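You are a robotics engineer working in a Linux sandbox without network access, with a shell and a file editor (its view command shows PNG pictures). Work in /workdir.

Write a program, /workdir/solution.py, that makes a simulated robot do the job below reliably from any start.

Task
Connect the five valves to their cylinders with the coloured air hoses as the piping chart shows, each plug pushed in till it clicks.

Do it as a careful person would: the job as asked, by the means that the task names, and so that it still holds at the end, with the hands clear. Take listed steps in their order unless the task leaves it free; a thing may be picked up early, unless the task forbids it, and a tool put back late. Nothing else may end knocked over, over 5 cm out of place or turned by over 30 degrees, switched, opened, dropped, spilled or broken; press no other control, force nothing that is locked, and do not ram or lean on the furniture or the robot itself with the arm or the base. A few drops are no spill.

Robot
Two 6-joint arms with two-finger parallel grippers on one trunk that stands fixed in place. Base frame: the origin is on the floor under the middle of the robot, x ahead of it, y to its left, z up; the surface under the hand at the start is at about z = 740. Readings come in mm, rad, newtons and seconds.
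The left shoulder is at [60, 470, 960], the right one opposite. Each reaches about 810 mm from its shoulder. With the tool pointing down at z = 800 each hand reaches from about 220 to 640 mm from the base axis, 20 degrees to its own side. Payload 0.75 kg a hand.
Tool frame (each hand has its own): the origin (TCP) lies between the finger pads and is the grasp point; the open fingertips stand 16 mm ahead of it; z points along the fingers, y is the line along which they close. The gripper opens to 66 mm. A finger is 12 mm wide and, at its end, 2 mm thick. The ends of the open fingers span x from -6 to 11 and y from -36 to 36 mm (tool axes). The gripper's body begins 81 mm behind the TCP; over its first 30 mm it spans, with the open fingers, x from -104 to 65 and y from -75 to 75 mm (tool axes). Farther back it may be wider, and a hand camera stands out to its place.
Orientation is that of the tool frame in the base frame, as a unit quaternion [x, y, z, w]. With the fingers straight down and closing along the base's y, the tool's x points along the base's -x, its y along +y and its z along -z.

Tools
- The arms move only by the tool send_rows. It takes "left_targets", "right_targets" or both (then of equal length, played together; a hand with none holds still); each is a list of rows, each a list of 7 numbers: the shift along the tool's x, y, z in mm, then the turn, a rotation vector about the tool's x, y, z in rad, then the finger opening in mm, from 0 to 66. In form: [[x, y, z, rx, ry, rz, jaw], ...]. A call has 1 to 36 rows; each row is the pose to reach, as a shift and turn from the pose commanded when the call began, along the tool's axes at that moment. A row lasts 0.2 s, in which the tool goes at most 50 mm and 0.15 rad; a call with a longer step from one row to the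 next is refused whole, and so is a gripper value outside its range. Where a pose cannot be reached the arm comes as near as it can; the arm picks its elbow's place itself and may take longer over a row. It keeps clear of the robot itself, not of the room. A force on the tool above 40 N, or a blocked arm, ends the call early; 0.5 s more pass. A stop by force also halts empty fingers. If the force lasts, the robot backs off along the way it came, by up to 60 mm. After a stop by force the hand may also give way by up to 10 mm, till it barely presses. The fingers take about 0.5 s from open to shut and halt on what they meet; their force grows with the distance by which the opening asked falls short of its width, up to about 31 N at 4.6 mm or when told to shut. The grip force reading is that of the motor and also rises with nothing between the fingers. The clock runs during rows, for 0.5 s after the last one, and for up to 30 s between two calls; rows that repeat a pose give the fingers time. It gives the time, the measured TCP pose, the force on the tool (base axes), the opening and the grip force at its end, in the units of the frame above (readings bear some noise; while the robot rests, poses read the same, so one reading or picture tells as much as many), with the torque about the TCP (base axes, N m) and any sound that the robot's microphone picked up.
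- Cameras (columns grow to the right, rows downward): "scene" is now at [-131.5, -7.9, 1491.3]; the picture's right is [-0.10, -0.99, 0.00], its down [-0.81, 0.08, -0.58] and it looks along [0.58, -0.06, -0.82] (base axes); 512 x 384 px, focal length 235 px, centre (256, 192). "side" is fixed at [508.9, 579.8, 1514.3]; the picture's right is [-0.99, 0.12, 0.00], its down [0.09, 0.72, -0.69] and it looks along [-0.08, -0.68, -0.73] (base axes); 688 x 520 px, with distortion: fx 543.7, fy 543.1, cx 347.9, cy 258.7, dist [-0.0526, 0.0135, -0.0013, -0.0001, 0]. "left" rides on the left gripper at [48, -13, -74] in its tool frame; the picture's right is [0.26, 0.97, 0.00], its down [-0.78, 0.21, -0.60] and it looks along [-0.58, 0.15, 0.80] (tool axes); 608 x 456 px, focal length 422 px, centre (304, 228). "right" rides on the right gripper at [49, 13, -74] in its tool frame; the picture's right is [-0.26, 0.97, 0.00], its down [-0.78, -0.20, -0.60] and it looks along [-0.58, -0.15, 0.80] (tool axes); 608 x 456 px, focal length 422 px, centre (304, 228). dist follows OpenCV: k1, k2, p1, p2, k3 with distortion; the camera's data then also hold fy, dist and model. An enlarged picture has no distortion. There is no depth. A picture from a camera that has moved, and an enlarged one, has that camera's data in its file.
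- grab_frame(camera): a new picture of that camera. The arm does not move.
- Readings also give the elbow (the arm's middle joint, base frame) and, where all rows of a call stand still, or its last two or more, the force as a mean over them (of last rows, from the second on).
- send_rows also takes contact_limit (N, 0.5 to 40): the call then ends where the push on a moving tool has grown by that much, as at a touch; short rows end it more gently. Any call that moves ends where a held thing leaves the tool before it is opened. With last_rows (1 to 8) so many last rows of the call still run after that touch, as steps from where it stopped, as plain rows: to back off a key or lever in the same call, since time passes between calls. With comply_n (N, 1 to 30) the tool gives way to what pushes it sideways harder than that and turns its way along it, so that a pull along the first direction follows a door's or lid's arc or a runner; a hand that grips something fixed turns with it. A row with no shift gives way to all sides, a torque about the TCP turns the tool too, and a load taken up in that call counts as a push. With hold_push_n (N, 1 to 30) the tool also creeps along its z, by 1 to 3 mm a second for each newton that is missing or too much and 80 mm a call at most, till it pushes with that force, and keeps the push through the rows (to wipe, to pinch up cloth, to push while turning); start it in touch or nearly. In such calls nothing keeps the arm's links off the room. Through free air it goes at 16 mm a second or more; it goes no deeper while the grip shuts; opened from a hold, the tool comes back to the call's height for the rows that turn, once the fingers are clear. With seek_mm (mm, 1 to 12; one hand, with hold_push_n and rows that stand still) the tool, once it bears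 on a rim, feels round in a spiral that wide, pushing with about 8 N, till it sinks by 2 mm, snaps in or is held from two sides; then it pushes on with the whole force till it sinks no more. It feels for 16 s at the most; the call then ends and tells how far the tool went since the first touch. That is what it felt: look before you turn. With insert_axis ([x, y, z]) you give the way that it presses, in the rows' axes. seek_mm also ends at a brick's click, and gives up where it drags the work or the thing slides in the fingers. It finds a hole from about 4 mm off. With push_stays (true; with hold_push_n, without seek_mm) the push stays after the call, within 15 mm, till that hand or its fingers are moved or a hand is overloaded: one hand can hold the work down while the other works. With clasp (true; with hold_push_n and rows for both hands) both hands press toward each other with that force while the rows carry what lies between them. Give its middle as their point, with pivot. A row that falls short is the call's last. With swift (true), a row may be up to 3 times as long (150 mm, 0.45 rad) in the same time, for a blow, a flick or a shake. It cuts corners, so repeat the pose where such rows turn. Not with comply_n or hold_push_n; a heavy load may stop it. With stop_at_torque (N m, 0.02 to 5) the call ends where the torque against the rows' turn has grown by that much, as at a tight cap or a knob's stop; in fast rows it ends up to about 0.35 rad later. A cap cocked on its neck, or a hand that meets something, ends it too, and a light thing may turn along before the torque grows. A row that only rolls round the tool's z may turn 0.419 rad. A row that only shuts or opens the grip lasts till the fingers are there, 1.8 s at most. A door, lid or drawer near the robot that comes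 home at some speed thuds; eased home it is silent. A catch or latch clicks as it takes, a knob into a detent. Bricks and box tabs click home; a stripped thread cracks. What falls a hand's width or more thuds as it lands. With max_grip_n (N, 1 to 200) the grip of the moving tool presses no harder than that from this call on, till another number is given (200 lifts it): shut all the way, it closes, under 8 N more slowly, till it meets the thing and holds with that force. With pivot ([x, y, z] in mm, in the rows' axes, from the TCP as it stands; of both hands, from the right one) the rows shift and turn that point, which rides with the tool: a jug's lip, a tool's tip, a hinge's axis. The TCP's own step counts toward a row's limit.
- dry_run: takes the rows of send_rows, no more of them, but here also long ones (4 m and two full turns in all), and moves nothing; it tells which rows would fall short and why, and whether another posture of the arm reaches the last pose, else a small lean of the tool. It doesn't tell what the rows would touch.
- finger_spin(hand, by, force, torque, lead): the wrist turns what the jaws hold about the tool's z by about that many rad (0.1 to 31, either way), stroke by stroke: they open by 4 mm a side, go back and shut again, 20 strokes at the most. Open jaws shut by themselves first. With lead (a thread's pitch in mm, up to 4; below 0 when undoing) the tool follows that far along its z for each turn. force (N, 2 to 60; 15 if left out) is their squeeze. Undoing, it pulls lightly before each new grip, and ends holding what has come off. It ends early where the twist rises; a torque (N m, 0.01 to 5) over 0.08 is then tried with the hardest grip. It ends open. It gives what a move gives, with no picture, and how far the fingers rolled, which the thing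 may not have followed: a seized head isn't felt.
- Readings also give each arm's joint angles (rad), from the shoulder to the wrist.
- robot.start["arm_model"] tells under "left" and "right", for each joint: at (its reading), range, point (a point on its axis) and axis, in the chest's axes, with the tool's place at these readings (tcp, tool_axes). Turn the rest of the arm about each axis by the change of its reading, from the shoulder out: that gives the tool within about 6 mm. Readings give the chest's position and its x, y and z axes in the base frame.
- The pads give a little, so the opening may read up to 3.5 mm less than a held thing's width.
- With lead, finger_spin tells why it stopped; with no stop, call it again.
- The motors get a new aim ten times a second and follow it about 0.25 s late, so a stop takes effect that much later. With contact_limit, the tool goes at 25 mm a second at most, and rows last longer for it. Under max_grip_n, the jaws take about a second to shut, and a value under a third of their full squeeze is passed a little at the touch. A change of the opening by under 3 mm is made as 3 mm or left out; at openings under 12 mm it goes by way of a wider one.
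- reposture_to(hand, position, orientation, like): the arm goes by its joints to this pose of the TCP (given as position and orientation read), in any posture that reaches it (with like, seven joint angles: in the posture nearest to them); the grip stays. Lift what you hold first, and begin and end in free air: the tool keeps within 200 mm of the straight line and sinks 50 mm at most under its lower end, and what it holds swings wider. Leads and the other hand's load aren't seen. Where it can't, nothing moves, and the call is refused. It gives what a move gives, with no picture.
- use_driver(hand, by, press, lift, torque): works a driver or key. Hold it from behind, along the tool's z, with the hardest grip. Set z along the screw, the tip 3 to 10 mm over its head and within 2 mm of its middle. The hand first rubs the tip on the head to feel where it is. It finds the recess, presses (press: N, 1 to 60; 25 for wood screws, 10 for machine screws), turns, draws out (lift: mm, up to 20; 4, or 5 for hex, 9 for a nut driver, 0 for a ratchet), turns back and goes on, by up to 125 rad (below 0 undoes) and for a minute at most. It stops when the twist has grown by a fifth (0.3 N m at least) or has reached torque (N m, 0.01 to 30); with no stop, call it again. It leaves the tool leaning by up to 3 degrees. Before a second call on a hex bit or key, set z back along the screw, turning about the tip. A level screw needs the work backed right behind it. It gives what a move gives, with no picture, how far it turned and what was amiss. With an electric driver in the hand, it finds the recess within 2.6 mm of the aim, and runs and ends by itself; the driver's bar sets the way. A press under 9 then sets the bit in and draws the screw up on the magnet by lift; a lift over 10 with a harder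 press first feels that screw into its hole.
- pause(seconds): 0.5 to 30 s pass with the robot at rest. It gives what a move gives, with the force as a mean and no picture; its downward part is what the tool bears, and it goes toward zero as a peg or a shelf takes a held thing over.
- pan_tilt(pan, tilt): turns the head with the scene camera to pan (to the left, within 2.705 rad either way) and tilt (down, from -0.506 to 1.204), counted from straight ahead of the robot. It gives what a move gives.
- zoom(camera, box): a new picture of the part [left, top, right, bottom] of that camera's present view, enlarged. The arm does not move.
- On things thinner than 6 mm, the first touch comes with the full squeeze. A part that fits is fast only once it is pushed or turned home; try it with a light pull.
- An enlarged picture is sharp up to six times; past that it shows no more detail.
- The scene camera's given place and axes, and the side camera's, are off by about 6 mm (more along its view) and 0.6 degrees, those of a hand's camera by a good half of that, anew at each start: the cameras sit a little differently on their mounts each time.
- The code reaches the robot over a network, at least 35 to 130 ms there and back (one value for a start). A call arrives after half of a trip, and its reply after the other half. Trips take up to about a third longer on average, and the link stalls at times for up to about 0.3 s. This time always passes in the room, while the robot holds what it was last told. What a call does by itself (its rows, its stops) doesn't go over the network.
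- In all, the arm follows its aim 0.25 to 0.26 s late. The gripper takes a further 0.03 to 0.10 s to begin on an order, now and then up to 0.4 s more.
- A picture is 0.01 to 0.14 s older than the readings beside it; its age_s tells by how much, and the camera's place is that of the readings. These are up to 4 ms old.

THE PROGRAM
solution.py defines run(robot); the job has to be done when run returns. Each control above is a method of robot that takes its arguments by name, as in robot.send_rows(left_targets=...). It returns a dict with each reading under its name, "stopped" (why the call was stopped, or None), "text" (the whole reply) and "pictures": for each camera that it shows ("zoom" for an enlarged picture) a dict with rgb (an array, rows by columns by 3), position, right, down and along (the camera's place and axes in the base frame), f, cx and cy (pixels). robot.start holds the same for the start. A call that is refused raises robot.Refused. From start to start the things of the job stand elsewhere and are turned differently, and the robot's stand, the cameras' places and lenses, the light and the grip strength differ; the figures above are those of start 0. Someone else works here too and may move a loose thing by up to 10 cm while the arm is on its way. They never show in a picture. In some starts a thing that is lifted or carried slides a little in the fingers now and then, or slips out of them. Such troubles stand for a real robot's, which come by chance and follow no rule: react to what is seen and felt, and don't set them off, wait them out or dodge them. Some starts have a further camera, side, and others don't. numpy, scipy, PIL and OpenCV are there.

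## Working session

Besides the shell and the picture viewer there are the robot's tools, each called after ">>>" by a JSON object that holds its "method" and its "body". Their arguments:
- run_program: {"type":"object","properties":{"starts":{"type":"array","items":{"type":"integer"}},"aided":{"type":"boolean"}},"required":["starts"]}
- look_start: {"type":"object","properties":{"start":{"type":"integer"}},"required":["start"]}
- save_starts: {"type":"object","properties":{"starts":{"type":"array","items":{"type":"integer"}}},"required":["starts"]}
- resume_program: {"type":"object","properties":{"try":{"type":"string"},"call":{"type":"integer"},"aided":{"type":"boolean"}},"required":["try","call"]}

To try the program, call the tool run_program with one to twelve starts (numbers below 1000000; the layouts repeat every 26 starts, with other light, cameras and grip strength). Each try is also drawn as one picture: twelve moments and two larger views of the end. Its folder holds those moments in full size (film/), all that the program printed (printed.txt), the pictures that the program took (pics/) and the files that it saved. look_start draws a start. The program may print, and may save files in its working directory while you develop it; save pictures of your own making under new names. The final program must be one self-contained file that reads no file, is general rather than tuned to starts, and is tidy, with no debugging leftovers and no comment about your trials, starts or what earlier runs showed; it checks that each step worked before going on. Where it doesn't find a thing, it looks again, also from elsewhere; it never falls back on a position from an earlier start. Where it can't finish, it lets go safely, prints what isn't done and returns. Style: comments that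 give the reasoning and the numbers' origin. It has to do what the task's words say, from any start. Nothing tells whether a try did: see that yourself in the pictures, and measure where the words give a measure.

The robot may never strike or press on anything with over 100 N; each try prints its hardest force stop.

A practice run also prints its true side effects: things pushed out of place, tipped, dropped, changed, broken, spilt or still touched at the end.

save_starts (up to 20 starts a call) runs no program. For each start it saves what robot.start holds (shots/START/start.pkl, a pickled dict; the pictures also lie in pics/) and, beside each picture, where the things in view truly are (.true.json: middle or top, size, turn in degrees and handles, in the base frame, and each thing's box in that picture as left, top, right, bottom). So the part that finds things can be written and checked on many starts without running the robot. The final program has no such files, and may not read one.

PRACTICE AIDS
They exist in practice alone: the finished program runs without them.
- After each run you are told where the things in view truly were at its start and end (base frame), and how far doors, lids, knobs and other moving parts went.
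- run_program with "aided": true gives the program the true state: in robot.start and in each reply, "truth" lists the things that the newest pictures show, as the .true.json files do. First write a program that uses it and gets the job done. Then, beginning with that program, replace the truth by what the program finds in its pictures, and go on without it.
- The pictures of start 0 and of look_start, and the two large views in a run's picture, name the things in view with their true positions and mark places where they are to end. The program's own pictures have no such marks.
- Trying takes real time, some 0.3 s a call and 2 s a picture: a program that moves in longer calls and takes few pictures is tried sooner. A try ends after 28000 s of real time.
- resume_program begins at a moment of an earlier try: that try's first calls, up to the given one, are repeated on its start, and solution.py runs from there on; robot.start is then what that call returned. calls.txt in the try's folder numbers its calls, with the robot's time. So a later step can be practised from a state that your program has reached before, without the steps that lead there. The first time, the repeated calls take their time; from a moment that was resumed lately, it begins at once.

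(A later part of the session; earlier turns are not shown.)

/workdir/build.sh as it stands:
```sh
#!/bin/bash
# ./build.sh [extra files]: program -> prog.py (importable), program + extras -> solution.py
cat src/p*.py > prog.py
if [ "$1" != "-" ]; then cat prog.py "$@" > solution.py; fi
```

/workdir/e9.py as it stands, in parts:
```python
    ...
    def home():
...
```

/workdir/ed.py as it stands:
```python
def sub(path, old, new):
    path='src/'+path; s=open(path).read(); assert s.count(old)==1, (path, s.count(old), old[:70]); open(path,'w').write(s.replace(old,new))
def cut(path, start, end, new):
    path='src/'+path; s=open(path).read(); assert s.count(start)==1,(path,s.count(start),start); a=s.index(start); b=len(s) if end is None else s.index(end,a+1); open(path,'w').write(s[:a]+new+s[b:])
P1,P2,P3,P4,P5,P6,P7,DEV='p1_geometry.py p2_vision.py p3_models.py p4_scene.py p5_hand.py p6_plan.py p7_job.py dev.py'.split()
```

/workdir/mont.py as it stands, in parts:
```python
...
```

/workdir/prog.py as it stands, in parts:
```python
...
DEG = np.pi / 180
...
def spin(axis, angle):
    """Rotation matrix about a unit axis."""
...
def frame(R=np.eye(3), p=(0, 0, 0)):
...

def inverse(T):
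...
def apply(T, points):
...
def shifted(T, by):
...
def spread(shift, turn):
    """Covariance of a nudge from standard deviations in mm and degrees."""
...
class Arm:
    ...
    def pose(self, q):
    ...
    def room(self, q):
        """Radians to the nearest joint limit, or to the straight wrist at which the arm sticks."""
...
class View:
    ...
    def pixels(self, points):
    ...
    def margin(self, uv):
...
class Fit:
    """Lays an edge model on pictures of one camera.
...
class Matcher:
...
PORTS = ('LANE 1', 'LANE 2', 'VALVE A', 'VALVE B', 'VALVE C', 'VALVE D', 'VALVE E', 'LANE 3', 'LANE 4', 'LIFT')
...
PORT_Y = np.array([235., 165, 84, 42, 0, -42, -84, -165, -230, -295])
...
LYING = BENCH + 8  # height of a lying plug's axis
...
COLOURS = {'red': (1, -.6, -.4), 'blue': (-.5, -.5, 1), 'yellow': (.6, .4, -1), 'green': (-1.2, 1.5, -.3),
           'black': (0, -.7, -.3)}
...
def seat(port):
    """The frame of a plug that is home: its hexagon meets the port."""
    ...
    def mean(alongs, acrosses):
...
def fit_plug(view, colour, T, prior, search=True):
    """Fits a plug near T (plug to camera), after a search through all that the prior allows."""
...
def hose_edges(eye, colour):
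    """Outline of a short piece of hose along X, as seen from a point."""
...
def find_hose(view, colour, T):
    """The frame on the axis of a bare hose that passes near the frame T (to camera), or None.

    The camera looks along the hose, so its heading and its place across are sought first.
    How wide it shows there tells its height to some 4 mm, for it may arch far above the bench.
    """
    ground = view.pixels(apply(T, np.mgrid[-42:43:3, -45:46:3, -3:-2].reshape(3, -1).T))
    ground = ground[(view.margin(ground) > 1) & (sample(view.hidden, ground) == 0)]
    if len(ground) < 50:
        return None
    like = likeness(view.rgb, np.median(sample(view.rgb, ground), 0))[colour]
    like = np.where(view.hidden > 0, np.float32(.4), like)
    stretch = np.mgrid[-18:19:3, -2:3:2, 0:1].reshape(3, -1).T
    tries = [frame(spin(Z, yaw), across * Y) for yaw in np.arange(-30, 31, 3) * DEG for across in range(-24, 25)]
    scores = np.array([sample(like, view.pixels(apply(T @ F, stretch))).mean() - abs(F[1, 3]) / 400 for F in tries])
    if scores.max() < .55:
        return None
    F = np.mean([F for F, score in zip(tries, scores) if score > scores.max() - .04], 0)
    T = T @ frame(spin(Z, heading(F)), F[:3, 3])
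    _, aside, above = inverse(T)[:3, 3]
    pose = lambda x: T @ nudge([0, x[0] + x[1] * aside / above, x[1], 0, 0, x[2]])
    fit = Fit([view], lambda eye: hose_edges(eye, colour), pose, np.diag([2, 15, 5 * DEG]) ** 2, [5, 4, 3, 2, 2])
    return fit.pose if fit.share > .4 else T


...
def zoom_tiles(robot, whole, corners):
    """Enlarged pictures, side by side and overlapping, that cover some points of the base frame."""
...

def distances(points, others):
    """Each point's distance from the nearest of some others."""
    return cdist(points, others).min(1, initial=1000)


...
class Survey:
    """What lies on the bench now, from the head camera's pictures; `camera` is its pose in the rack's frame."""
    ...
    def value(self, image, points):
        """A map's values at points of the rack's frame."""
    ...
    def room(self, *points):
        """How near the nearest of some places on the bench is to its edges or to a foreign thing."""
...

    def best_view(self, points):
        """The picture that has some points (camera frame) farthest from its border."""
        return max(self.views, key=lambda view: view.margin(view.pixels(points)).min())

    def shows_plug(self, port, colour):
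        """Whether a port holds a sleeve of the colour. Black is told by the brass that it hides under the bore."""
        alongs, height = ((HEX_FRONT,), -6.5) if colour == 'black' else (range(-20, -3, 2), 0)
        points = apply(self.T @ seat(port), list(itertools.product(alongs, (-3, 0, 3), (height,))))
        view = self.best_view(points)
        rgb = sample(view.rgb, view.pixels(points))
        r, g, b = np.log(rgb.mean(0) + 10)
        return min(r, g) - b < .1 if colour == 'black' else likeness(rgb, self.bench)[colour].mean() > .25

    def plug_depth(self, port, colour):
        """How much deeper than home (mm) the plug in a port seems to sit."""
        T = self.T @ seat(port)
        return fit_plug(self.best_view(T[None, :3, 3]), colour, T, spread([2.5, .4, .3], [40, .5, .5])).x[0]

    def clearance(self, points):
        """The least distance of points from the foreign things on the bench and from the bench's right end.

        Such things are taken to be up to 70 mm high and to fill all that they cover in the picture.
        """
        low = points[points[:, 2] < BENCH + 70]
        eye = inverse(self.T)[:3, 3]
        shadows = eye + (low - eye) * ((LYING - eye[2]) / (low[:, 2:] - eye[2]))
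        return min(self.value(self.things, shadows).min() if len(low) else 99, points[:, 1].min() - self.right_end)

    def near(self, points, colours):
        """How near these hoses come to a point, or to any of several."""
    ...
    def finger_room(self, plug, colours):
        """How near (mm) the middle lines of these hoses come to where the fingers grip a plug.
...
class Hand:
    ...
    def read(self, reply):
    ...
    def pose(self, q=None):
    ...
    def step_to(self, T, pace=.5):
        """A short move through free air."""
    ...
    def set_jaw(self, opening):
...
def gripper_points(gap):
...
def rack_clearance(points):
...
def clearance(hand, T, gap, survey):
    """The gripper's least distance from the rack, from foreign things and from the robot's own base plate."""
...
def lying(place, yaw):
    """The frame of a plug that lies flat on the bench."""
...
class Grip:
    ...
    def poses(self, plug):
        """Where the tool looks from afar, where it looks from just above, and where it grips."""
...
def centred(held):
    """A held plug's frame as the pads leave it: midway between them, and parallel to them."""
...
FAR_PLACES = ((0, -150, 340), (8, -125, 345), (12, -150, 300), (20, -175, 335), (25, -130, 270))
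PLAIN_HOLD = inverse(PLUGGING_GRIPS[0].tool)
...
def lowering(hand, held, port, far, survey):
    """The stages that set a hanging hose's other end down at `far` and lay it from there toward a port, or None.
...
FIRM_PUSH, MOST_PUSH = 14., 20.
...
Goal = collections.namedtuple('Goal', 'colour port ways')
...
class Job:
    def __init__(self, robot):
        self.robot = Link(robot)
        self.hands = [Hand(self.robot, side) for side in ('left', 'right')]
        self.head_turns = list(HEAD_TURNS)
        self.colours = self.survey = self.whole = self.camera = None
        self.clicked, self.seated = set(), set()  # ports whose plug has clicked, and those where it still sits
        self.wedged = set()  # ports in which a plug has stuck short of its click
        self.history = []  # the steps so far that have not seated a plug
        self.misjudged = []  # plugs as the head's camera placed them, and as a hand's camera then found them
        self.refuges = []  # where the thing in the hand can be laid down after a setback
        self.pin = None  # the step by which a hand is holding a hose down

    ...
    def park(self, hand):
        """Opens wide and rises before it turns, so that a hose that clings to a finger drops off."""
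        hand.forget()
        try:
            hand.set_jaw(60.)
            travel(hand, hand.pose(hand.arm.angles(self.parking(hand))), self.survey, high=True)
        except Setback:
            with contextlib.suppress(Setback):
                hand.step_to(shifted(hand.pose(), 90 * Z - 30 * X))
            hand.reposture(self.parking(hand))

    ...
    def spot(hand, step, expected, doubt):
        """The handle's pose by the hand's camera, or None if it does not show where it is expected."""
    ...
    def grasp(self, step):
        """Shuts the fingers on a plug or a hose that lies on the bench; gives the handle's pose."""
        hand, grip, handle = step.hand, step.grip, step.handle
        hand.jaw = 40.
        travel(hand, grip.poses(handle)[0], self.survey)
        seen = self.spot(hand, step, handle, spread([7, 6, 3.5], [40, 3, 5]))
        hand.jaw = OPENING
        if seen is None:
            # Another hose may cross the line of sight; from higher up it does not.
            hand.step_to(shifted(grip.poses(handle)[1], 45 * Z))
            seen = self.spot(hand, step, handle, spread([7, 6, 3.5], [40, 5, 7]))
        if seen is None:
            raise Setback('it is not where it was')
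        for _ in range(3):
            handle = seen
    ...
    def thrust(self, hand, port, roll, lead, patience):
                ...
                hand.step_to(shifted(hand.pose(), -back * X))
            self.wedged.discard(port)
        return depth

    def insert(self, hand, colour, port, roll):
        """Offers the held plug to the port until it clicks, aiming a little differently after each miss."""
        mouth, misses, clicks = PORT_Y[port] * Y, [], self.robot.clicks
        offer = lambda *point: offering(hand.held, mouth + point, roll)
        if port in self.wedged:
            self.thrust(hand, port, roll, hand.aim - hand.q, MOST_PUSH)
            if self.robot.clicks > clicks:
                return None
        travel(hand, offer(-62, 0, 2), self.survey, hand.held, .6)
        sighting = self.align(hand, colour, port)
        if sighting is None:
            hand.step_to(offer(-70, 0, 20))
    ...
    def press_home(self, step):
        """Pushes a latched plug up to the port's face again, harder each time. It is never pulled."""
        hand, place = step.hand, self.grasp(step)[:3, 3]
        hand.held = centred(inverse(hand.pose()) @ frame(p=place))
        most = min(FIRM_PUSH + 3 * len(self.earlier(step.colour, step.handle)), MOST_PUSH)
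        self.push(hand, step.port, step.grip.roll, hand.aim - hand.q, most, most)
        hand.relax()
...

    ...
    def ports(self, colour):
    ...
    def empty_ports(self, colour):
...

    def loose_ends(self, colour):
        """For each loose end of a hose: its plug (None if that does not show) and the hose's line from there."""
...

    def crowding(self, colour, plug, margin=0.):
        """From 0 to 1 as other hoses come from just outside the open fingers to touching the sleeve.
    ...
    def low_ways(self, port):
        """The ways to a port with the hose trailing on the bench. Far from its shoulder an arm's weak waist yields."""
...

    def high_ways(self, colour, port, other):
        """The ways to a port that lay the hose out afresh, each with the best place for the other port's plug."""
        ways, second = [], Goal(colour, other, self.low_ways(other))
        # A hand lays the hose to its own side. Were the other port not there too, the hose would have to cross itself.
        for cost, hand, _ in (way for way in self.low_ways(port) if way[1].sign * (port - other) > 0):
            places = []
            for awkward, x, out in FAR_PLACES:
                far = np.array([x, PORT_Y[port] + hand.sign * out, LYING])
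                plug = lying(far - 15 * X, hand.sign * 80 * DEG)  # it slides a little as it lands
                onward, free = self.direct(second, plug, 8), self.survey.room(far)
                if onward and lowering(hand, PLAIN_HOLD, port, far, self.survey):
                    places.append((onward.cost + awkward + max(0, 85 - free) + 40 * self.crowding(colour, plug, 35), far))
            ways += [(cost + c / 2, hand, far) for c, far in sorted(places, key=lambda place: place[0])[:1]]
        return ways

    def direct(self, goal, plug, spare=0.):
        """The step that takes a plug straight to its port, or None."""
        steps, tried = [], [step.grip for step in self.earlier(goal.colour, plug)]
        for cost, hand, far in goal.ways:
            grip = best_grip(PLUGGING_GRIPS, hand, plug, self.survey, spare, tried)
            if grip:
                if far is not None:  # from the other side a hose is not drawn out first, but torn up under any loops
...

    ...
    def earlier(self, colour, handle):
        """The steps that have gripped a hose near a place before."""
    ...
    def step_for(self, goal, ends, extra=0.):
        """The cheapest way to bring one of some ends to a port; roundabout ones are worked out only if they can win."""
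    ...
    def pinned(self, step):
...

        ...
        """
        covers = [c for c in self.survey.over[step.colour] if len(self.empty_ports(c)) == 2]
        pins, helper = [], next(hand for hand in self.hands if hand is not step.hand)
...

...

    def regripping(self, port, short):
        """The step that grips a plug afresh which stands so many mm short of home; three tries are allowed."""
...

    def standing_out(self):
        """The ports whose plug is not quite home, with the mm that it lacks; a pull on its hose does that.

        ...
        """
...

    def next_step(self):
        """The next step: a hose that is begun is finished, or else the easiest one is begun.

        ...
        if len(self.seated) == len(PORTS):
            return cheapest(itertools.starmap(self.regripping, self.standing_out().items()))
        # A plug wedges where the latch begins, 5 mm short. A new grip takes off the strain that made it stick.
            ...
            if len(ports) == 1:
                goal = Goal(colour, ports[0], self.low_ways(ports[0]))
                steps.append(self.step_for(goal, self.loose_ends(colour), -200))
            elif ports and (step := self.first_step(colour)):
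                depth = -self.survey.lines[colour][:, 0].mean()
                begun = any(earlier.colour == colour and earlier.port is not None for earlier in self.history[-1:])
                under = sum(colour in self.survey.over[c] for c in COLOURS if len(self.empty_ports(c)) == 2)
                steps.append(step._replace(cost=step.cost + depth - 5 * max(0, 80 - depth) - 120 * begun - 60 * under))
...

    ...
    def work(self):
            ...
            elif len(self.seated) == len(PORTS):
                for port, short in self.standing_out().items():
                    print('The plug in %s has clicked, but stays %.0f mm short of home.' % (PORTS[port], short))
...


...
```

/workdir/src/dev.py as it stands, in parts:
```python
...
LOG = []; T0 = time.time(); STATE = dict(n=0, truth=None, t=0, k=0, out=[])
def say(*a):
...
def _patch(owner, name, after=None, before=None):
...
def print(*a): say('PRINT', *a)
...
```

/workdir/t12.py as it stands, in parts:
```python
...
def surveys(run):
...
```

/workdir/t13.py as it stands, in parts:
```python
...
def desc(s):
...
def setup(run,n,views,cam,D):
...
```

```bash
cd /workdir && cat src/dev.py | sed -n 1,126p | cut -c1-200; cat t13.py; cat sum.sh
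```

```text
# ================= DEV LOGGING (not part of the final program)
import pickle, time, traceback, os
np.set_printoptions(precision=1, suppress=True, linewidth=220)
LOG = []; T0 = time.time(); STATE = dict(n=0, truth=None, t=0, k=0, out=[])
def say(*a):
    STATE['out'].append('[%d %.0fs] ' % (STATE['n'], STATE['t']) + ' '.join(str(x) for x in a))
class Spy:
    def __init__(s, robot): s.r = robot; s.start = robot.start; s.Refused = robot.Refused
    def __getattr__(s, name):
        def call(**k):
            r = getattr(s.r, name)(**k); STATE['n'] += 1; STATE['t'] = r.get('time_s', STATE['t'])
            if r.get('truth'): STATE['truth'] = r['truth']
            if r['stopped']: say('STOPPED', r['stopped'][:200])
            for l in r['text'].split('\n'):
                if 'heard' in l: say(l)
            return r
        return call
def _img(view, k=1):
    im = (255 * (np.clip(view.rgb[..., ::-1], 0, 255) / 255.) ** .7).astype('uint8')
    return cv2.resize(im, None, fx=k, fy=k, interpolation=cv2.INTER_CUBIC)
def _draw(view, model, T, im, k=1):
    E, uv, n, sc = project_edges(view, model(inverse(T)[:3, 3]), T)
    if len(E):
        d, f = find_edges(view, E, uv, n, 2); good = f & (abs(d) < 2.5 * np.hypot(E[ACCURACY] * sc, .25))
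        for p, g in zip(uv, good): cv2.circle(im, tuple(int(v * 16) for v in p * k - .5), 12, (255, 255, 0) if g else (0, 0, 255), -1, cv2.LINE_AA, 4)
def _save(tag, im, flip=True):
    im = np.ascontiguousarray(im[::-1, ::-1]) if flip else im
    cv2.imwrite('d%04d_%s.jpg' % (STATE['n'], tag), im, [1, 88])
def _patch(owner, name, after=None, before=None):
    old = getattr(owner, name) if owner else globals()[name]
    def new(*a, **k):
        if before: before(*a, **k)
        out = old(*a, **k)
        if after: after(out, *a, **k)
        return out
    setattr(owner, name, new) if owner else globals().__setitem__(name, new)
def _true(colour, near, hand):
    best = None
    for t in STATE['truth'] or []:
        if t['name'] == colour + ' hose plug':
            p = apply(inverse(hand.rack @ nudge(hand.errors[8:14])), t['centre'])
            if best is None or np.linalg.norm(p - near) < np.linalg.norm(best - near): best = p
    return None if best is None else best - near
_lastfit = {}
def _fit_plug(fit, view, colour, T, prior, search=True):
    _lastfit['plug'] = (view, colour, fit, view.hidden.copy())
    if search: say('    search share %.2f x' % fit.share, fit.x[:3], fit.x[3:] / DEG)
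    LOG.append(dict(kind='plugfit', n=STATE['n'], colour=colour, T=T, prior=prior, search=search, pose=fit.pose, share=fit.share, f=view.f))
_patch(None, 'fit_plug', _fit_plug)
def _plugpic(im=None, T=None):
    view, colour, fit, hidden = _lastfit['plug']; h, view.hidden = view.hidden, hidden
    im = _img(view) if im is None else im
    _draw(view, lambda e: plug_edges(e, colour), fit.pose if T is None else T, im); view.hidden = h
    return im
def _desc(T): return '%s yaw %.0f pitch %.1f' % (T[:3, 3], heading(T) / DEG, np.arcsin(T[2, 0]) / DEG)
_old_spot = Job.spot
def _spot(hand, step, expected, doubt):
    plug = _old_spot(hand, step, expected, doubt)
    if plug is None: say(' spot NONE')
    else: say(' spot', _desc(plug), 'moved', plug[:3, 3] - expected[:3, 3])
    if not step.bare: _save('spot', _plugpic())
    return plug
Job.spot = staticmethod(_spot)
def _hose(F, view, colour, T):
    im = _img(view)
    for G, c in ((T, (0, 0, 255)), (F, (255, 255, 0))):
        if G is not None: cv2.polylines(im, [view.pixels(apply(G, [[-18, 0, 0], [18, 0, 0]])).astype(int)], False, c, 1)
    _save('spot', im)
_patch(None, 'find_hose', _hose)
def _held(held): return 'held %s lean %.1f skew %.1f' % (apply(held, GRIP * X), np.arctan2(held[2, 0], -held[0, 0]) / DEG, np.arcsin(held[1, 0]) / DEG)
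_patch(Job, 'take', lambda out, job, s: say(' took gap', s.hand.gap, _held(s.hand.held)), lambda job, s: say('TAKE', s.hand.side, s.colour, PORTS[s.port], _desc(s.handle), 'lean %.0f roll %.0f' % (s.g
_patch(Job, 'grasp', None, lambda job, s: s.port is None and say('PIN', s.hand.side, s.colour, _desc(s.handle), 'lean %.0f roll %.0f' % (s.grip.lean / DEG, s.grip.roll / DEG), 'BARE' * bool(s.bare), '
_patch(Job, 'lay_down', None, lambda job, s, place, via=(): (STATE.pop('port', None), say('LAY', _desc(place), 'SWING' * bool(via))))
def _feel(out, job, hand, view, colour, search):
    if 'felt' not in STATE: say(' felt', _held(hand.held), 'share %.2f' % hand.clarity); _save('took', _plugpic(None, hand.mount @ hand.held)); STATE['felt'] = 1
_patch(Job, 'feel', _feel)
def _sight(out, hand, view, y, wide=0):
    im = _img(view); _draw(view, rack_edges, hand.to_camera(), im); _lastfit['rack'] = im
    if wide: say(' sight', hand.side, out is not None, numbers(hand.fix)[:3], numbers(hand.fix)[3:] / DEG); _save('cal', im)
_patch(Hand, 'sight_rack', _sight)
def _align(out, job, hand, colour, port, search=False, wide=0):
    P = hand.pose() @ hand.held; at = frame(p=PORT_Y[port] * Y); fx = numbers(inverse(at) @ hand.fix @ at)
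    say('  align tip', job.tip(hand, port), 'dir %.1f %.1f' % (heading(P) / DEG, np.arcsin(P[2, 0]) / DEG), _held(hand.held), 'share %.2f' % _lastfit['plug'][2].share, 'rack', out is not None, 'fix', 
    _save('align', _plugpic(_lastfit['rack'], hand.mount @ hand.held)); STATE['port'] = port
_patch(Job, 'align', _align)
_patch(Job, 'plug_in', lambda *a: say('SEATED'), lambda job, s: (say('PLUG', s.colour, PORTS[s.port], np.round((port_roll(s.hand, s.hand.held, s.port) or (0, 0))[1] / DEG), 'far', s.far), STATE.pop('p
_patch(Job, 'push', lambda out, job, hand, port, *a: say('  push', job.robot.clicks > len(job.seated), 'f', STATE.get('lastf'), 'depth %.1f' % job.tip(hand, port)[0], 'lag0 %.0f' % (1e3 * (hand.aim - 
_patch(Hand, 'press', None, lambda hand, T, lead, force, at: STATE.update(force=force[0], lastf=force[0]))
def _sent(out, hand, aims):
    LOG.append(dict(kind='move', n=STATE['n'], side=hand.side, q=hand.q, aim=hand.aim, pose=hand.pose(), gap=hand.gap, F=hand.reply[hand.side + '_wrist_force']))
    if 'port' in STATE and hand.held is not None:
        P = hand.pose() @ hand.held
        say('     tip', Job.tip(hand, STATE['port']), 'dir %.1f %.1f' % (heading(P) / DEG, np.arcsin(P[2, 0]) / DEG), 'f', STATE.pop('force', ''), 'F', np.array(hand.reply[hand.side + '_wrist_force'])
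_patch(Hand, 'send', _sent)
def _survey(out, S, views, camera):
    STATE.pop('port', None)
    im = (255 * (S.image[..., ::-1] / 255) ** .75).astype('uint8')
    cv2.drawContours(im, cv2.findContours(np.uint8(S.open), cv2.RETR_LIST, cv2.CHAIN_APPROX_NONE)[0], -1, (255, 0, 255), 1)
    px = lambda p: (int((p[1] - S.YS[0]) / 2), int((p[0] - S.XS[0]) / 2))
    for c, l in S.lines.items():
        if len(l): [cv2.circle(im, px(p), 4, (255, 255, 255), 1) for p in l[[0, -1]]]
    for c, l in S.plugs.items():
        for F in l: cv2.arrowedLine(im, px(F[:3, 3]), px(apply(F, [50, 0, 0])), (255, 255, 255), 1)
    _save('survey', im); LOG.append(dict(kind='survey', n=STATE['n'], camera=camera, count=len(views), truth=STATE['truth']))
_patch(Survey, '__init__', _survey)
_print = print
def print(*a): say('PRINT', *a)
def run(robot):
    job = Job(Spy(robot))
    try:
        if 'RESUME' in globals(): RESUME(job)
        job.work()
    except Exception: say(traceback.format_exc()); _print(traceback.format_exc()[-500:])
    _print('seated', len(job.seated), 'steps', STATE['k'], 'cpu %.0f' % time.process_time(), 'real %.0f' % (time.time() - T0))
    open('dev.txt', 'w').write('\n'.join(STATE['out']) + '\n')
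    pickle.dump(dict(log=LOG, colours=job.colours, hands=[dict(side=h.side, rack=h.rack, mount=h.mount, errors=h.errors) for h in job.hands]), open('log.pkl', 'wb'))
_old_travel = travel
def travel(hand, goal, survey, held=None, pace=1., high=False):
    _old_travel(hand, goal, survey, held, pace, high)
    if held is not None: say('  carried', (hand.pose() @ held)[:3, 3], 'err', hand.pose()[:3, 3] - goal[:3, 3], 'F', np.array(hand.reply[hand.side + '_wrist_force']))
MOST_STEPS = 40
_patch(Job, 'press_home', lambda *a: say('SEATED'), lambda job, s: (say('TAKE', s.hand.side, s.colour, PORTS[s.port], _desc(s.handle), 'lean %.0f roll %.0f' % (s.grip.lean / DEG, s.grip.roll / DEG), '
_patch(Job, 'standing_out', lambda out, job: say('PRINT x: out', {p: round(float(v), 1) for p, v in out.items()}) or say('DEPTHS', np.array([job.survey.plug_depth(p, c) for p, c in enumerate(job.colou
_patch(Hand, 'reposture', None, lambda hand, T: STATE['n'] > 3 and say('PRINT x: reposture'))
from t12 import *
import sys,prog
def mkjob(run,D):
    class R: start=pickle.load(open('shots/%d/start.pkl'%(int(run.split('start')[1])%26),'rb'));Refused=Exception
    j=Job(R);j.colours=D['colours']
    for h,d in zip(j.hands,D['hands']): h.rack,h.mount,h.errors=d['rack'],d['mount'],d['errors']
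    return j
def desc(s):
    d=lambda T:'%s %.0f'%(np.round(T[:2,3]),heading(T)/DEG)
    return s and '%s %s %s cost %.0f %s lean %.0f roll %.0f %s %s %s'%(s.colour,PORTS[s.port],s.hand.side,s.cost,d(s.handle),s.grip.lean/DEG,s.grip.roll/DEG,'back'*s.grip.backward,'BARE'*bool(s.bare),('' if s.far is None else 'far %s'%s.far[:2]) if s.place is None else '-> '+d(s.place)+' SWING'*bool(s.via))+(' PIN %s %s bare %s c%.0f'%(s.pin.colour,d(s.pin.handle),s.pin.bare,s.pin.cost) if s.pin else '')
def setup(run,n,views,cam,D):
    j=mkjob(run,D);j.survey=S=Survey(views,cam);j.seated={p for p,c in enumerate(D['colours']) if S.shows_plug(p,c)}
    for p in list(j.seated):
        l=S.lines[D['colours'][p]]
        if not len(l) or np.linalg.norm(l[[0,-1],:2]-(0,PORT_Y[p]),axis=1).min()>35: j.seated.discard(p)
    return j
if __name__=='__main__':
    run=sys.argv[1];want=list(map(int,sys.argv[2:]))
    for n,views,cam,D in surveys(run):
        if want and n not in want: continue
        j=setup(run,n,views,cam,D)
        if want:
            old=j.step_for
            def spy(goal,ends,extra=0):
                s=old(goal,ends,extra);print('     ',goal.colour,PORTS[goal.port],[(round(w[0]),w[1].side[0]) for w in goal.ways],'|',desc(s));return s
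            j.step_for=spy
        t=time.time();s=j.next_step();print(n,desc(s),'%.1fs'%(time.time()-t))
#!/bin/bash
# one line per step
python3 - "$@" <<'PY'
import sys,re
for run in sys.argv[1:]:
    print('==',run);cur=''
    for l in open(run+'/dev.txt'):
        m=re.match(r'\[(\d+) \d+s\] +(.*)',l)
        if not m: continue
        n,t=m.groups();t=re.sub(r'(-?\d+)\.\d*',r'\1',t) if 'crowd' not in t else t;t=re.sub(r' +',' ',t).replace('[ ','[').replace(' ]',']')
        if t.startswith('TAKE'):
            if cur: print(cur)
            t=re.sub(r'(-?\d+)\.\d*([ \]])',r'\1\2',t.split('crowd')[0])+'cr'+t.split('crowd')[1]
            cur=n+' '+re.sub(r' pitch \S+| -3[01]\]',lambda m:']' if ']' in m.group() else '',t[5:]).replace('VALVE ','').replace('LANE ','L').replace('lean ','l').replace('roll ','r').replace('yaw ','').replace('left','L').replace('right','R').replace('cost ','c')
        elif t.startswith('PIN'): cur+='\n  '+t[:70]
        elif t.startswith('LAY'): cur+=' '+re.sub(r' pitch \S+| -3\d\]',lambda m:']' if ']' in m.group() else '',t).replace('yaw ','')
        elif t.startswith('PLUG'): cur+=' PLUG'+(' far'+t.split('far')[1].replace(' -31','') if 'None' not in t else '')
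        elif t.startswith('push'): cur+=' +' if 'True' in t else ' x'
        elif t.startswith('PRINT'): cur+=' !'+t.split(': ',1)[-1][:45]
        elif t.startswith('STOPPED'): cur+=' STOP'
        elif t.startswith('SEATED'): cur+=' OK'
        elif 'heard' in t and 'snap' not in t: cur+=' <'+t[:30]+'>'
    print(cur)
PY
```

```bash
cd /workdir && cat > t45.py <<'EOF'
# outcome of high lays against how near the landing place is to finished hoses
from t13 import *
import subprocess,re
out=[]
for run in sys.argv[1:]:
    L=[l for l in subprocess.run(['./sum.sh',run],capture_output=True,text=True).stdout.split('\n') if re.match(r'\d+ [LR] ',l)]
    SV={n:(v,c,D) for n,v,c,D in surveys(run)}
    done=collections.Counter()
    for i,l in enumerate(L):
        n,side,colour=l.split()[:3]
        m=re.search(r'far \[ *(-?\d+) +(-?\d+)',l)
        if m and l.endswith('OK') and int(n) in SV:
            fin=[c for c in COLOURS if done[c]==2]
            k=0
            for l2 in L[i+1:]:
                if l2.split()[2]==colour:
                    k+=1
                    if l2.endswith('OK'): break
            else: k=99
            d=99
            if fin:
                v,c,D=SV[int(n)];S=Survey(v,c);s=1 if side=='L' else -1
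                far=np.array([float(m.group(1)),float(m.group(2)),LYING]);plug=lying(far-15*X,s*80*DEG)
                d=min(99,S.finger_room(plug,fin)); d2=min(99,S.near(apply(plug,[[-x,0,0] for x in range(25,70,10)]),fin))
            else: d2=99
            print(run[5:],n,colour,side,m.group(1),m.group(2),len(fin),'%.0f %.0f'%(d,d2),k,flush=True)
        if l.endswith('OK') and 'HOME' not in l: done[colour]+=1
EOF
(python3 t45.py runs/028_* runs/030_* runs/034_* > v/o1.txt &  python3 t45.py runs/032_* runs/035_* runs/036_* runs/037_*  > v/o2.txt; wait) 2>&1 | tail -3; cat v/o1.txt v/o2.txt > v/o3.txt; python3 - <<'EOF'
import numpy as np
R=np.array([[float(x) for x in l.split()[-4:]] for l in open('/workdir/v/o3.txt')])
print(len(R))
for name,col in(('finger room',1),('stub',2)):
  for a,b in((0,8),(8,16),(16,25),(25,40),(40,60),(60,100)):
    m=(R[:,col]>=a)&(R[:,col]<b);k=R[m,3]
    print(name,a,b,m.sum(),'direct %.2f'%(k==1).mean(),'two %.2f'%(k==2).mean(),'more %.2f'%(k>2).mean())
EOF
```

```text
395
finger room 0 8 0 direct nan two nan more nan
finger room 8 16 9 direct 0.22 two 0.00 more 0.78
finger room 16 25 2 direct 0.00 two 0.50 more 0.50
finger room 25 40 0 direct nan two nan more nan
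finger room 40 60 11 direct 0.73 two 0.09 more 0.18
finger room 60 100 373 direct 0.92 two 0.02 more 0.06
stub 0 8 12 direct 0.17 two 0.08 more 0.75
stub 8 16 1 direct 1.00 two 0.00 more 0.00
stub 16 25 5 direct 0.60 two 0.20 more 0.20
stub 25 40 78 direct 0.87 two 0.01 more 0.12
stub 40 60 19 direct 0.95 two 0.00 more 0.05
stub 60 100 280 direct 0.93 two 0.03 more 0.04<stdin>:7: RuntimeWarning: Mean of empty slice.
numpy/_core/_methods.py:144: RuntimeWarning: invalid value encountered in scalar divide
  ret = ret.dtype.type(ret / rcount)
```

```bash
cd /workdir && awk '$8<25 || $9<16' v/o3.txt; echo; awk '$10>2 && $8>=25 {print $3,$4,$5,$6,$7}' v/o3.txt | sort | uniq -c; echo;  awk '{print $3,$4,$5,$6}' v/o3.txt | sort | uniq -c
```

```text
028_start20 375 yellow R -125 -180 3 40 3 3
028_start22 400 yellow R -150 -175 3 9 4 3
030_start38 329 yellow R -150 -175 2 16 6 3
030_start46 377 yellow R -125 -180 3 40 3 1
034_start107 445 yellow R -150 -175 4 9 3 3
032_start55 366 yellow R -150 -175 3 9 4 3
032_start57 532 yellow R -150 -175 3 12 14 1
032_start58 398 yellow R -150 -175 2 13 2 3
035_start142 390 yellow R -150 -175 3 13 6 1
035_start148 455 yellow R -150 -175 3 17 5 2
036_start159 447 yellow R -150 -175 4 10 5 3
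037_start142 492 yellow R -150 -175 3 14 7 3
037_start148 426 yellow R -150 -175 3 9 4 15

      1 black R -125 -387 1
      2 black R -150 -382 3
      2 black R -150 -382 4
      1 black R -185 -377 0
     10 blue R -150 -298 4
      1 green R -150 -424 1
      1 green R -150 -424 2
      1 red L -130 354 0
      1 red L -130 354 1
      1 red L -130 354 4
      1 yellow L -150 340 4
      1 yellow R -125 -180 3

      5 black R -125 -387
     70 black R -150 -382
      1 black R -185 -377
      1 blue R -125 -303
     79 blue R -150 -298
      2 blue R -185 -293
      4 green R -125 -429
     71 green R -150 -424
     79 red L -130 354
      1 red L -150 384
      2 yellow L -125 345
     61 yellow L -150 340
      2 yellow L -185 335
      5 yellow R -125 -180
     11 yellow R -150 -175
      1 yellow R -185 -170
```

```bash
cd /workdir && awk '$10>2 && $3=="blue"' v/o3.txt; for r in $(awk '$10>2 && $3=="blue" {print $1}' v/o3.txt | head -5); do ./sum.sh runs/$r | grep " blue"| cut -c1-170; echo; done
```

```text
030_start38 631 blue R -150 -298 4 67 34 8
037_start142 660 blue R -150 -298 4 66 31 99
037_start158 529 blue R -150 -298 4 47 22 99
037_start160 483 blue R -150 -298 4 69 34 99
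037_start161 663 blue R -150 -298 4 70 30 99
037_start164 643 blue R -150 -298 4 70 30 99
037_start166 555 blue R -150 -298 4 69 30 99
037_start169 564 blue R -150 -298 4 70 31 99
037_start171 557 blue R -150 -298 4 70 30 99
037_start172 528 blue R -150 -298 4 69 30 99
631 R blue B [-240 -187] -81 l40 r-24 cr 0.00 c281 PLUG far [-150 -298] STOP x + OK
726 R blue L3 [-235 -285] -95 l40 r0 cr 0.00 c-189 !the arm falls short
739 R blue L3 [-235 -285] -95 l40 r0 cr 0.00 c-136 !the arm falls short
752 R blue L3 [-235 -285] -95 l40 r0 cr 0.00 c-109 !the arm falls short
767 R blue L3 [-235 -285] -95 l40 r0 cr 0.00 c21 !the arm falls short
780 R blue L3 [-235 -285] -95 l40 r0 cr 0.00 c75 !the arm falls short
793 R blue L3 [-230 -246] -97 l15 r0 BARE cr 0.00 c133 LAY [-193 -126] -97 
814 R blue L3 [-236 -19] -163 l0 r0 back BARE cr 0.00 c189 LAY [-172 -80] -102 SWING
838 R blue L3 [-204 -287] -91 l40 r0 cr 0.00 c50 PLUG + OK

660 R blue B [-239 -188] -85 l40 r-24 cr 0.00 c287 PLUG far [-150 -298] + !PULL -28 OK
720 R blue L3 [-212 -290] -88 l40 r0 cr 0.00 c-193 PLUG STOP + OK !out {0: 1, 3: 2, 6: 1}
814 R blue B [-12 42 0] 0 l40 r0 HOME cr 0 c0 x OK !out {6: 2}

529 R blue B [-244 -203] -89 l40 r0 cr 0.00 c271 PLUG far [-150 -298] x + !PULL -14 OK
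603 R blue L3 [-198 -293] -83 l40 r0 cr 0.00 c-200 PLUG + OK !out {6: 2, 8: 1}

483 R blue B [-224 -281] -87 l40 r-12 cr 0.00 c257 PLUG far [-150 -298] x + OK
560 R blue L3 [-175 -296] -74 l40 r0 cr 0.00 c-200 PLUG + !PULL -26 OK !out {1: 1, 7: 1}
632 R blue L3 [-11 -165 0] 0 l40 r0 HOME cr 0 c0 x OK !out {} !out {}

  PIN left blue [-188 271 -31] yaw 91 pitch 0 lean 20 roll 0 cost 0
617 L blue B [-188 271] 89 l20 r0 cr 0.00 c306 LAY [-188 316] 89 
641 R blue B [-173 -72] -88 l0 r0 BARE cr 0.00 c173 LAY [-219 -32] -88 
663 R blue B [-215 -89] -83 l40 r0 cr 0.00 c101 PLUG far [-150 -298] x + OK
735 R blue L3 [-170 -293] -72 l40 r0 cr 0.00 c-200 PLUG + OK !out {5: 1}
```

```bash
cd /workdir && ./sum.sh runs/037_start148 | sed -n 8,16p | cut -c1-150; ls runs/037_start148/d*_survey.jpg | sed -n 8,13p; python3 mont.py v/a.png 2 $(ls runs/037_start148/d*_survey.jpg | sed -n 8,13p)
```

```text
326 R black D [-228 80] 123 l40 r0 cr 0.14 c88 PLUG far [-150 -382] + OK
381 R black LIFT [-170 -376] -73 l40 r0 cr 0.00 c-194 PLUG + OK
426 R yellow L2 [-78 -333] -85 l40 r0 cr 0.00 c207 PLUG far [-150 -175] x x + OK
531 R yellow C [-172 -174] -98 l40 r0 cr 1.00 c-70 !it is not where it was
543 R yellow C [-172 -72] -93 l0 r0 BARE cr 0.00 c-46 LAY [-193 47] -93 
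565 L yellow C [-235 118] -163 l0 r0 back BARE cr 0.00 c-8 LAY [-168 46] -102 SWING <heard: thud, thud, thud>
590 L yellow C [-241 54] -137 l15 r0 BARE cr 0.00 c20 !it lies awkwardly
600 L yellow C [-220 76] -138 l15 r0 BARE cr 0.00 c85 !it lies awkwardly
610 L yellow C [-197 95] -145 l0 r0 back BARE cr 0.00 c155 !the fingers shut to 0 mm
runs/037_start148/d0326_survey.jpg
runs/037_start148/d0381_survey.jpg
runs/037_start148/d0426_survey.jpg
runs/037_start148/d0531_survey.jpg
runs/037_start148/d0543_survey.jpg
runs/037_start148/d0565_survey.jpg
```

View /workdir/v/a.png

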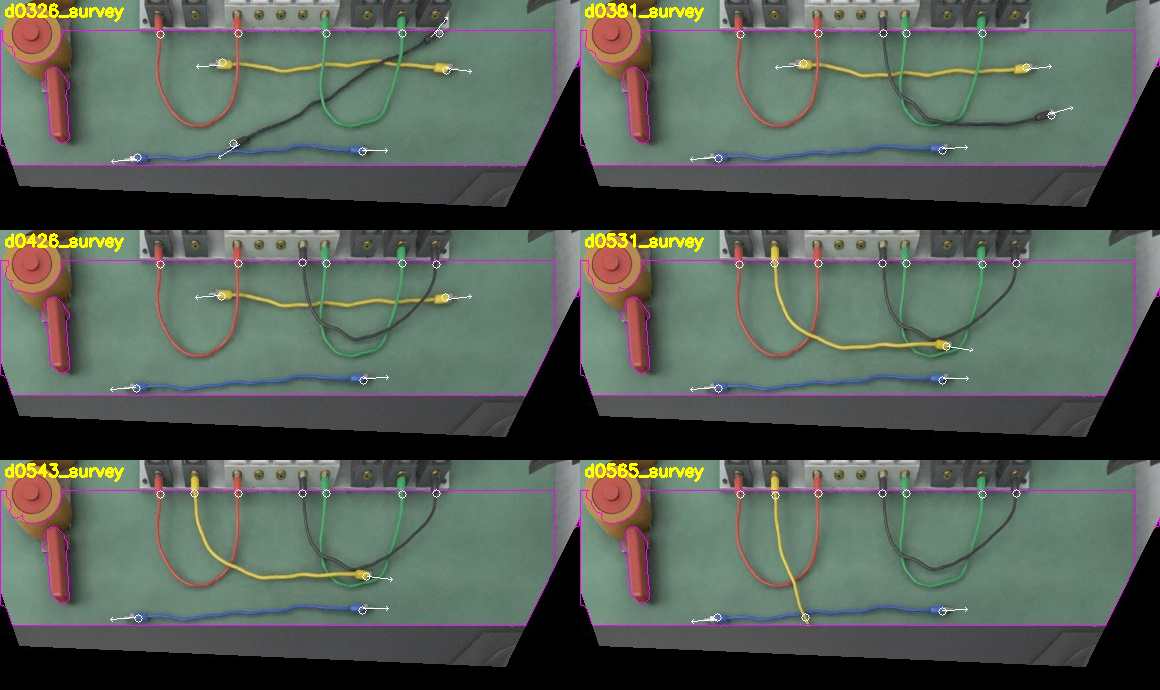

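```bash
cd /workdir && cp -r src old/src_037 && python3 - <<'EOF'
from ed import *
# G
sub(P7,'''            hand.set_jaw(60.)
''','''            if rack_clearance(apply(hand.pose(), gripper_points(60))) > 35:
                hand.set_jaw(60.)
''')
# A
sub(P7,'''            # Another hose may cross the line of sight; from higher up it does not.
            hand.step_to(shifted(grip.poses(handle)[1], 45 * Z))
            seen = self.spot(hand, step, handle, spread([7, 6, 3.5], [40, 5, 7]))
''','''            # Another hose may cross the line of sight, or prop up this one so that its plug lies nose down.
            tipped = shifted(handle @ frame(spin(Y, 15 * DEG)), 4 * Z)
            hand.step_to(shifted(grip.poses(tipped)[0], 20 * Z))
            seen = self.spot(hand, step, handle if step.bare else tipped, spread([7, 6, 3.5], [40, 8, 7]))
''')
# B
cut(P7,'''    def high_ways(''','''    def direct(''','''    def high_ways(self, colour, port, other):
        """The ways to a port that lay the hose out afresh, each with the best place for the other port's plug.

        A hand lays the hose to its own side. Were the other port not there too, the hose would have to cross itself.
        """
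        ways, second, survey = [], Goal(colour, other, self.low_ways(other)), self.survey
        for cost, hand, _ in (way for way in self.low_ways(port) if way[1].sign * (port - other) > 0):
            places = []
            for awkward, x, out in FAR_PLACES:
                far = np.array([x, PORT_Y[port] + hand.sign * out, LYING])
                plug = lying(far - 15 * X, hand.sign * 80 * DEG)  # it slides a little as it lands
                onward = self.direct(second, plug, 8)
                if onward and lowering(hand, PLAIN_HOLD, port, far, survey):
                    # Set down on a finished loop, the plug would stand on its nose.
                    propped = survey.near(apply(plug, np.outer(range(-70, 11, 10), X)), self.hoses_lacking(0)) < 18
                    awkward += max(0, 85 - survey.room(far)) + 40 * self.crowding(colour, plug, 35) + 400 * propped
                    places.append((onward.cost + awkward, far))
            ways += [(cost + c / 2, hand, far) for c, far in sorted(places, key=lambda place: place[0])[:1]]
        return ways

''')
sub(P7,'''    def loose_ends(self, colour):''','''    def hoses_lacking(self, count):
        """The colours that have so many ports still empty."""
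        return {colour for colour in COLOURS if len(self.empty_ports(colour)) == count}

    def loose_ends(self, colour):''')
sub(P7,'''covers = [c for c in self.survey.over[step.colour] if len(self.empty_ports(c)) == 2]''','''covers = sorted(self.survey.over[step.colour] & self.hoses_lacking(2))''')
sub(P7,'''for c in COLOURS if len(self.empty_ports(c)) == 2)''','''for c in self.hoses_lacking(2))''')
# C
sub(P7,'''    def regripping(self''','''    def second_step(self, colour, port):
        """The step that goes on with a half connected hose.

        Tugged or swung, it would sweep along a loose hose that it crosses at the bench's edge; that one goes first.
        """
        step = self.step_for(Goal(colour, port, self.low_ways(port)), self.loose_ends(colour), -200)
        if step and step.bare:
            line = self.survey.lines[colour]
            if self.survey.near(line[self.survey.value(self.survey.foreign, line) < 60], self.hoses_lacking(2)) < 10:
                return step._replace(cost=step.cost + 700)
        return step

    def regripping(self''')
sub(P7,'''                goal = Goal(colour, ports[0], self.low_ways(ports[0]))
                steps.append(self.step_for(goal, self.loose_ends(colour), -200))
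''','''                steps.append(self.second_step(colour, ports[0]))
''')
# D
sub(P3,'''    fit = Fit([view], lambda eye: hose_edges(eye, colour), pose, np.diag([2, 15, 5 * DEG]) ** 2, [5, 4, 3, 2, 2])
''','''    fit = max((Fit([view], lambda eye: hose_edges(eye, colour), pose, np.diag([2, 15, 5 * DEG]) ** 2, [5, 4, 3, 2, 2],
                   (0, height, 0)) for height in (0, 15, 30)), key=lambda fit: fit.share)
''')
# F
cut(P4,'''    def best_view(''','''    def shows_plug(''','')
sub(P4,'view = self.best_view(points)','view = best_view(self.views, points)')
cut(P4,'''    def plug_depth(''','''    def clearance(''','')
sub(P4,'''def distances(points''','''def best_view(views, points):
    """The picture that has some points (camera frame) farthest from its border."""
    return max(views, key=lambda view: view.margin(view.pixels(points)).min())


def plug_depth(views, colour, home):
    """How much deeper (mm) a plug seems to sit than at its home (plug to camera).

    Each fit finds the plug within about 3 mm of where it begins, and 9 mm out a plug is free of its port.
    """
    view, prior = best_view(views, home[None, :3, 3]), spread([2.5, .4, .3], [40, .5, .5])
    fits = [fit_plug(view, colour, home @ frame(p=-out * X), prior) for out in (0, 3, 6, 9)]
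    return (inverse(home) @ max(fits, key=lambda fit: fit.share).pose)[0, 3]


def distances(points''')
cut(P7,'''    def standing_out(''','''    def next_step(''','')
sub(P7,'self.standing_out().items()))','self.short.items()))')
sub(P7,'in self.standing_out().items():','in self.short.items():')
sub(P7,'''                self.wedged.discard(port)

    def work(''','''                self.wedged.discard(port)
        self.short = self.standing_out() if len(self.seated) == len(PORTS) else {}

    def standing_out(self):
        """The ports whose plug is not quite home, with the mm that it lacks; a pull on its hose does that.

        Enlarged to the full, the head camera tells it to 0.3 mm once the error common to all ten is taken off.
        """
        row = list(itertools.product((-190, 150), (PORT_Y[0] + 40, PORT_Y[-1] - 40), (0,)))
        views = zoom_tiles(self.robot, self.whole, apply(self.whole.pose @ self.survey.T, row))
        depths = [plug_depth(views, colour, self.survey.T @ seat(port)) for port, colour in enumerate(self.colours)]
        return {port: short for port, short in enumerate(np.median(depths) - depths) if short > 1.1}

    def work(''')
sub(P7,'''        self.history = []  #''','''        self.short = {}  # ports whose plug has come a little way out again, and by how many mm
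        self.history = []  #''')
sub(P7,'''        """Pushes a latched plug up to the port's face again, harder each time. It is never pulled."""
        hand, place = step.hand, self.grasp(step)[:3, 3]
        hand.held = centred(inverse(hand.pose()) @ frame(p=place))
        most = min(FIRM_PUSH + 3 * len(self.earlier(step.colour, step.handle)), MOST_PUSH)
''','''        """Pushes a plug up to the port's face again, harder if it has left its latch or has been pushed before."""
        hand, place = step.hand, self.grasp(step)[:3, 3]
        hand.held = centred(inverse(hand.pose()) @ frame(p=place))
        most = MOST_PUSH if self.short[step.port] > 3.5 or self.earlier(step.colour, step.handle) else FIRM_PUSH
''')
s=open(DEV).read()
i=s.index("_patch(Job, 'standing_out'"); j=s.index('\n',i)
s=s[:i]+"""_patch(Job, 'standing_out', lambda out, job: say('PRINT x: out', {p: round(float(v), 1) for p, v in out.items()}) or say('DEPTHS', np.array(STATE.pop('depths'))))
_patch(None, 'plug_depth', lambda out, views, colour, home: STATE.setdefault('depths', []).append(out) or LOG.append(dict(kind='depth', n=STATE['n'], count=len(views), colour=colour, home=home)))"""+s[j:]
open(DEV,'w').write(s)
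EOF
./build.sh - && cat > t46.py <<'EOF'
from t13 import *
for a in sys.argv[1:]:
    run,k=a.split(':');run='runs/'+run
    for n,views,cam,D in surveys(run):
        if n==int(k):
            j=setup(run,n,views,cam,D);print(a,sorted(j.seated),desc(j.next_step()))
EOF
python3 t46.py $(awk '$8<25 || $9<16 {print $1":"$2}' v/o3.txt) 037_start148:565
```

```text
028_start20:375 [0, 2, 3, 6, 7, 8] black VALVE D right cost 270 [-172. -238.] -78 lean 40 roll 0   far [-150. -382.]
028_start22:400 [0, 2, 5, 6, 8, 9] blue VALVE B right cost 262 [-242. -184.] -93 lean 40 roll -24   far [-150. -298.]
030_start38:329 [5, 6, 8, 9] red VALVE A left cost 239 [-182.  219.] 98 lean 20 roll 0   -> [-193.  259.] 98
030_start46:377 [0, 2, 3, 6, 7, 8] black VALVE D right cost 309 [-182. -228.] -81 lean 20 roll 0   -> [-193. -268.] -81
034_start107:445 [0, 2, 3, 5, 6, 7, 8, 9] yellow VALVE C left cost 376 [-42. 233.] 85 lean 0 roll 36 back  -> [-141.  193.] 60
032_start55:366 [0, 2, 5, 6, 8, 9] blue VALVE B right cost 219 [-199. -353.] -85 lean 40 roll 0   far [-150. -298.]
032_start57:532 [0, 2, 3, 5, 7, 9] green VALVE E left cost 356 [-122.  213.] 90 lean 0 roll 0   -> [-122.  158.] 90
032_start58:398 [5, 6, 8, 9] yellow VALVE C right cost 436 [-83. -70.] 67 lean 20 roll 0   -> [-115.  130.] 42
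035_start142:390 [0, 2, 5, 6, 8, 9] blue VALVE B right cost 272 [-233. -188.] -85 lean 40 roll -24   far [-150. -298.]
035_start148:455 [0, 2, 5, 6, 8, 9] blue VALVE B right cost 284 [-240. -166.] -89 lean 40 roll -24   far [-175. -293.]
036_start159:447 [0, 2, 3, 5, 6, 7, 8, 9] yellow VALVE C left cost 383 [-43. 237.] 80 lean 20 roll -18   -> [-115.  197.] 55
037_start142:492 [0, 2, 5, 6, 8, 9] yellow VALVE C left cost 270 [-86. 122.] 88 lean 0 roll 0   -> [-115.  162.] 63
037_start148:426 [0, 2, 5, 6, 8, 9] blue VALVE B right cost 270 [-237. -167.] -88 lean 40 roll -24   far [-150. -298.]
037_start148:565 [0, 1, 2, 5, 6, 8, 9] blue VALVE B right cost 270 [-241. -166.] -89 lean 40 roll -24   far [-150. -298.]Traceback (most recent call last):
  File "<stdin>", line 118, in <module>
FileNotFoundError: [Errno 2] No such file or directory: 'dev.py'
```

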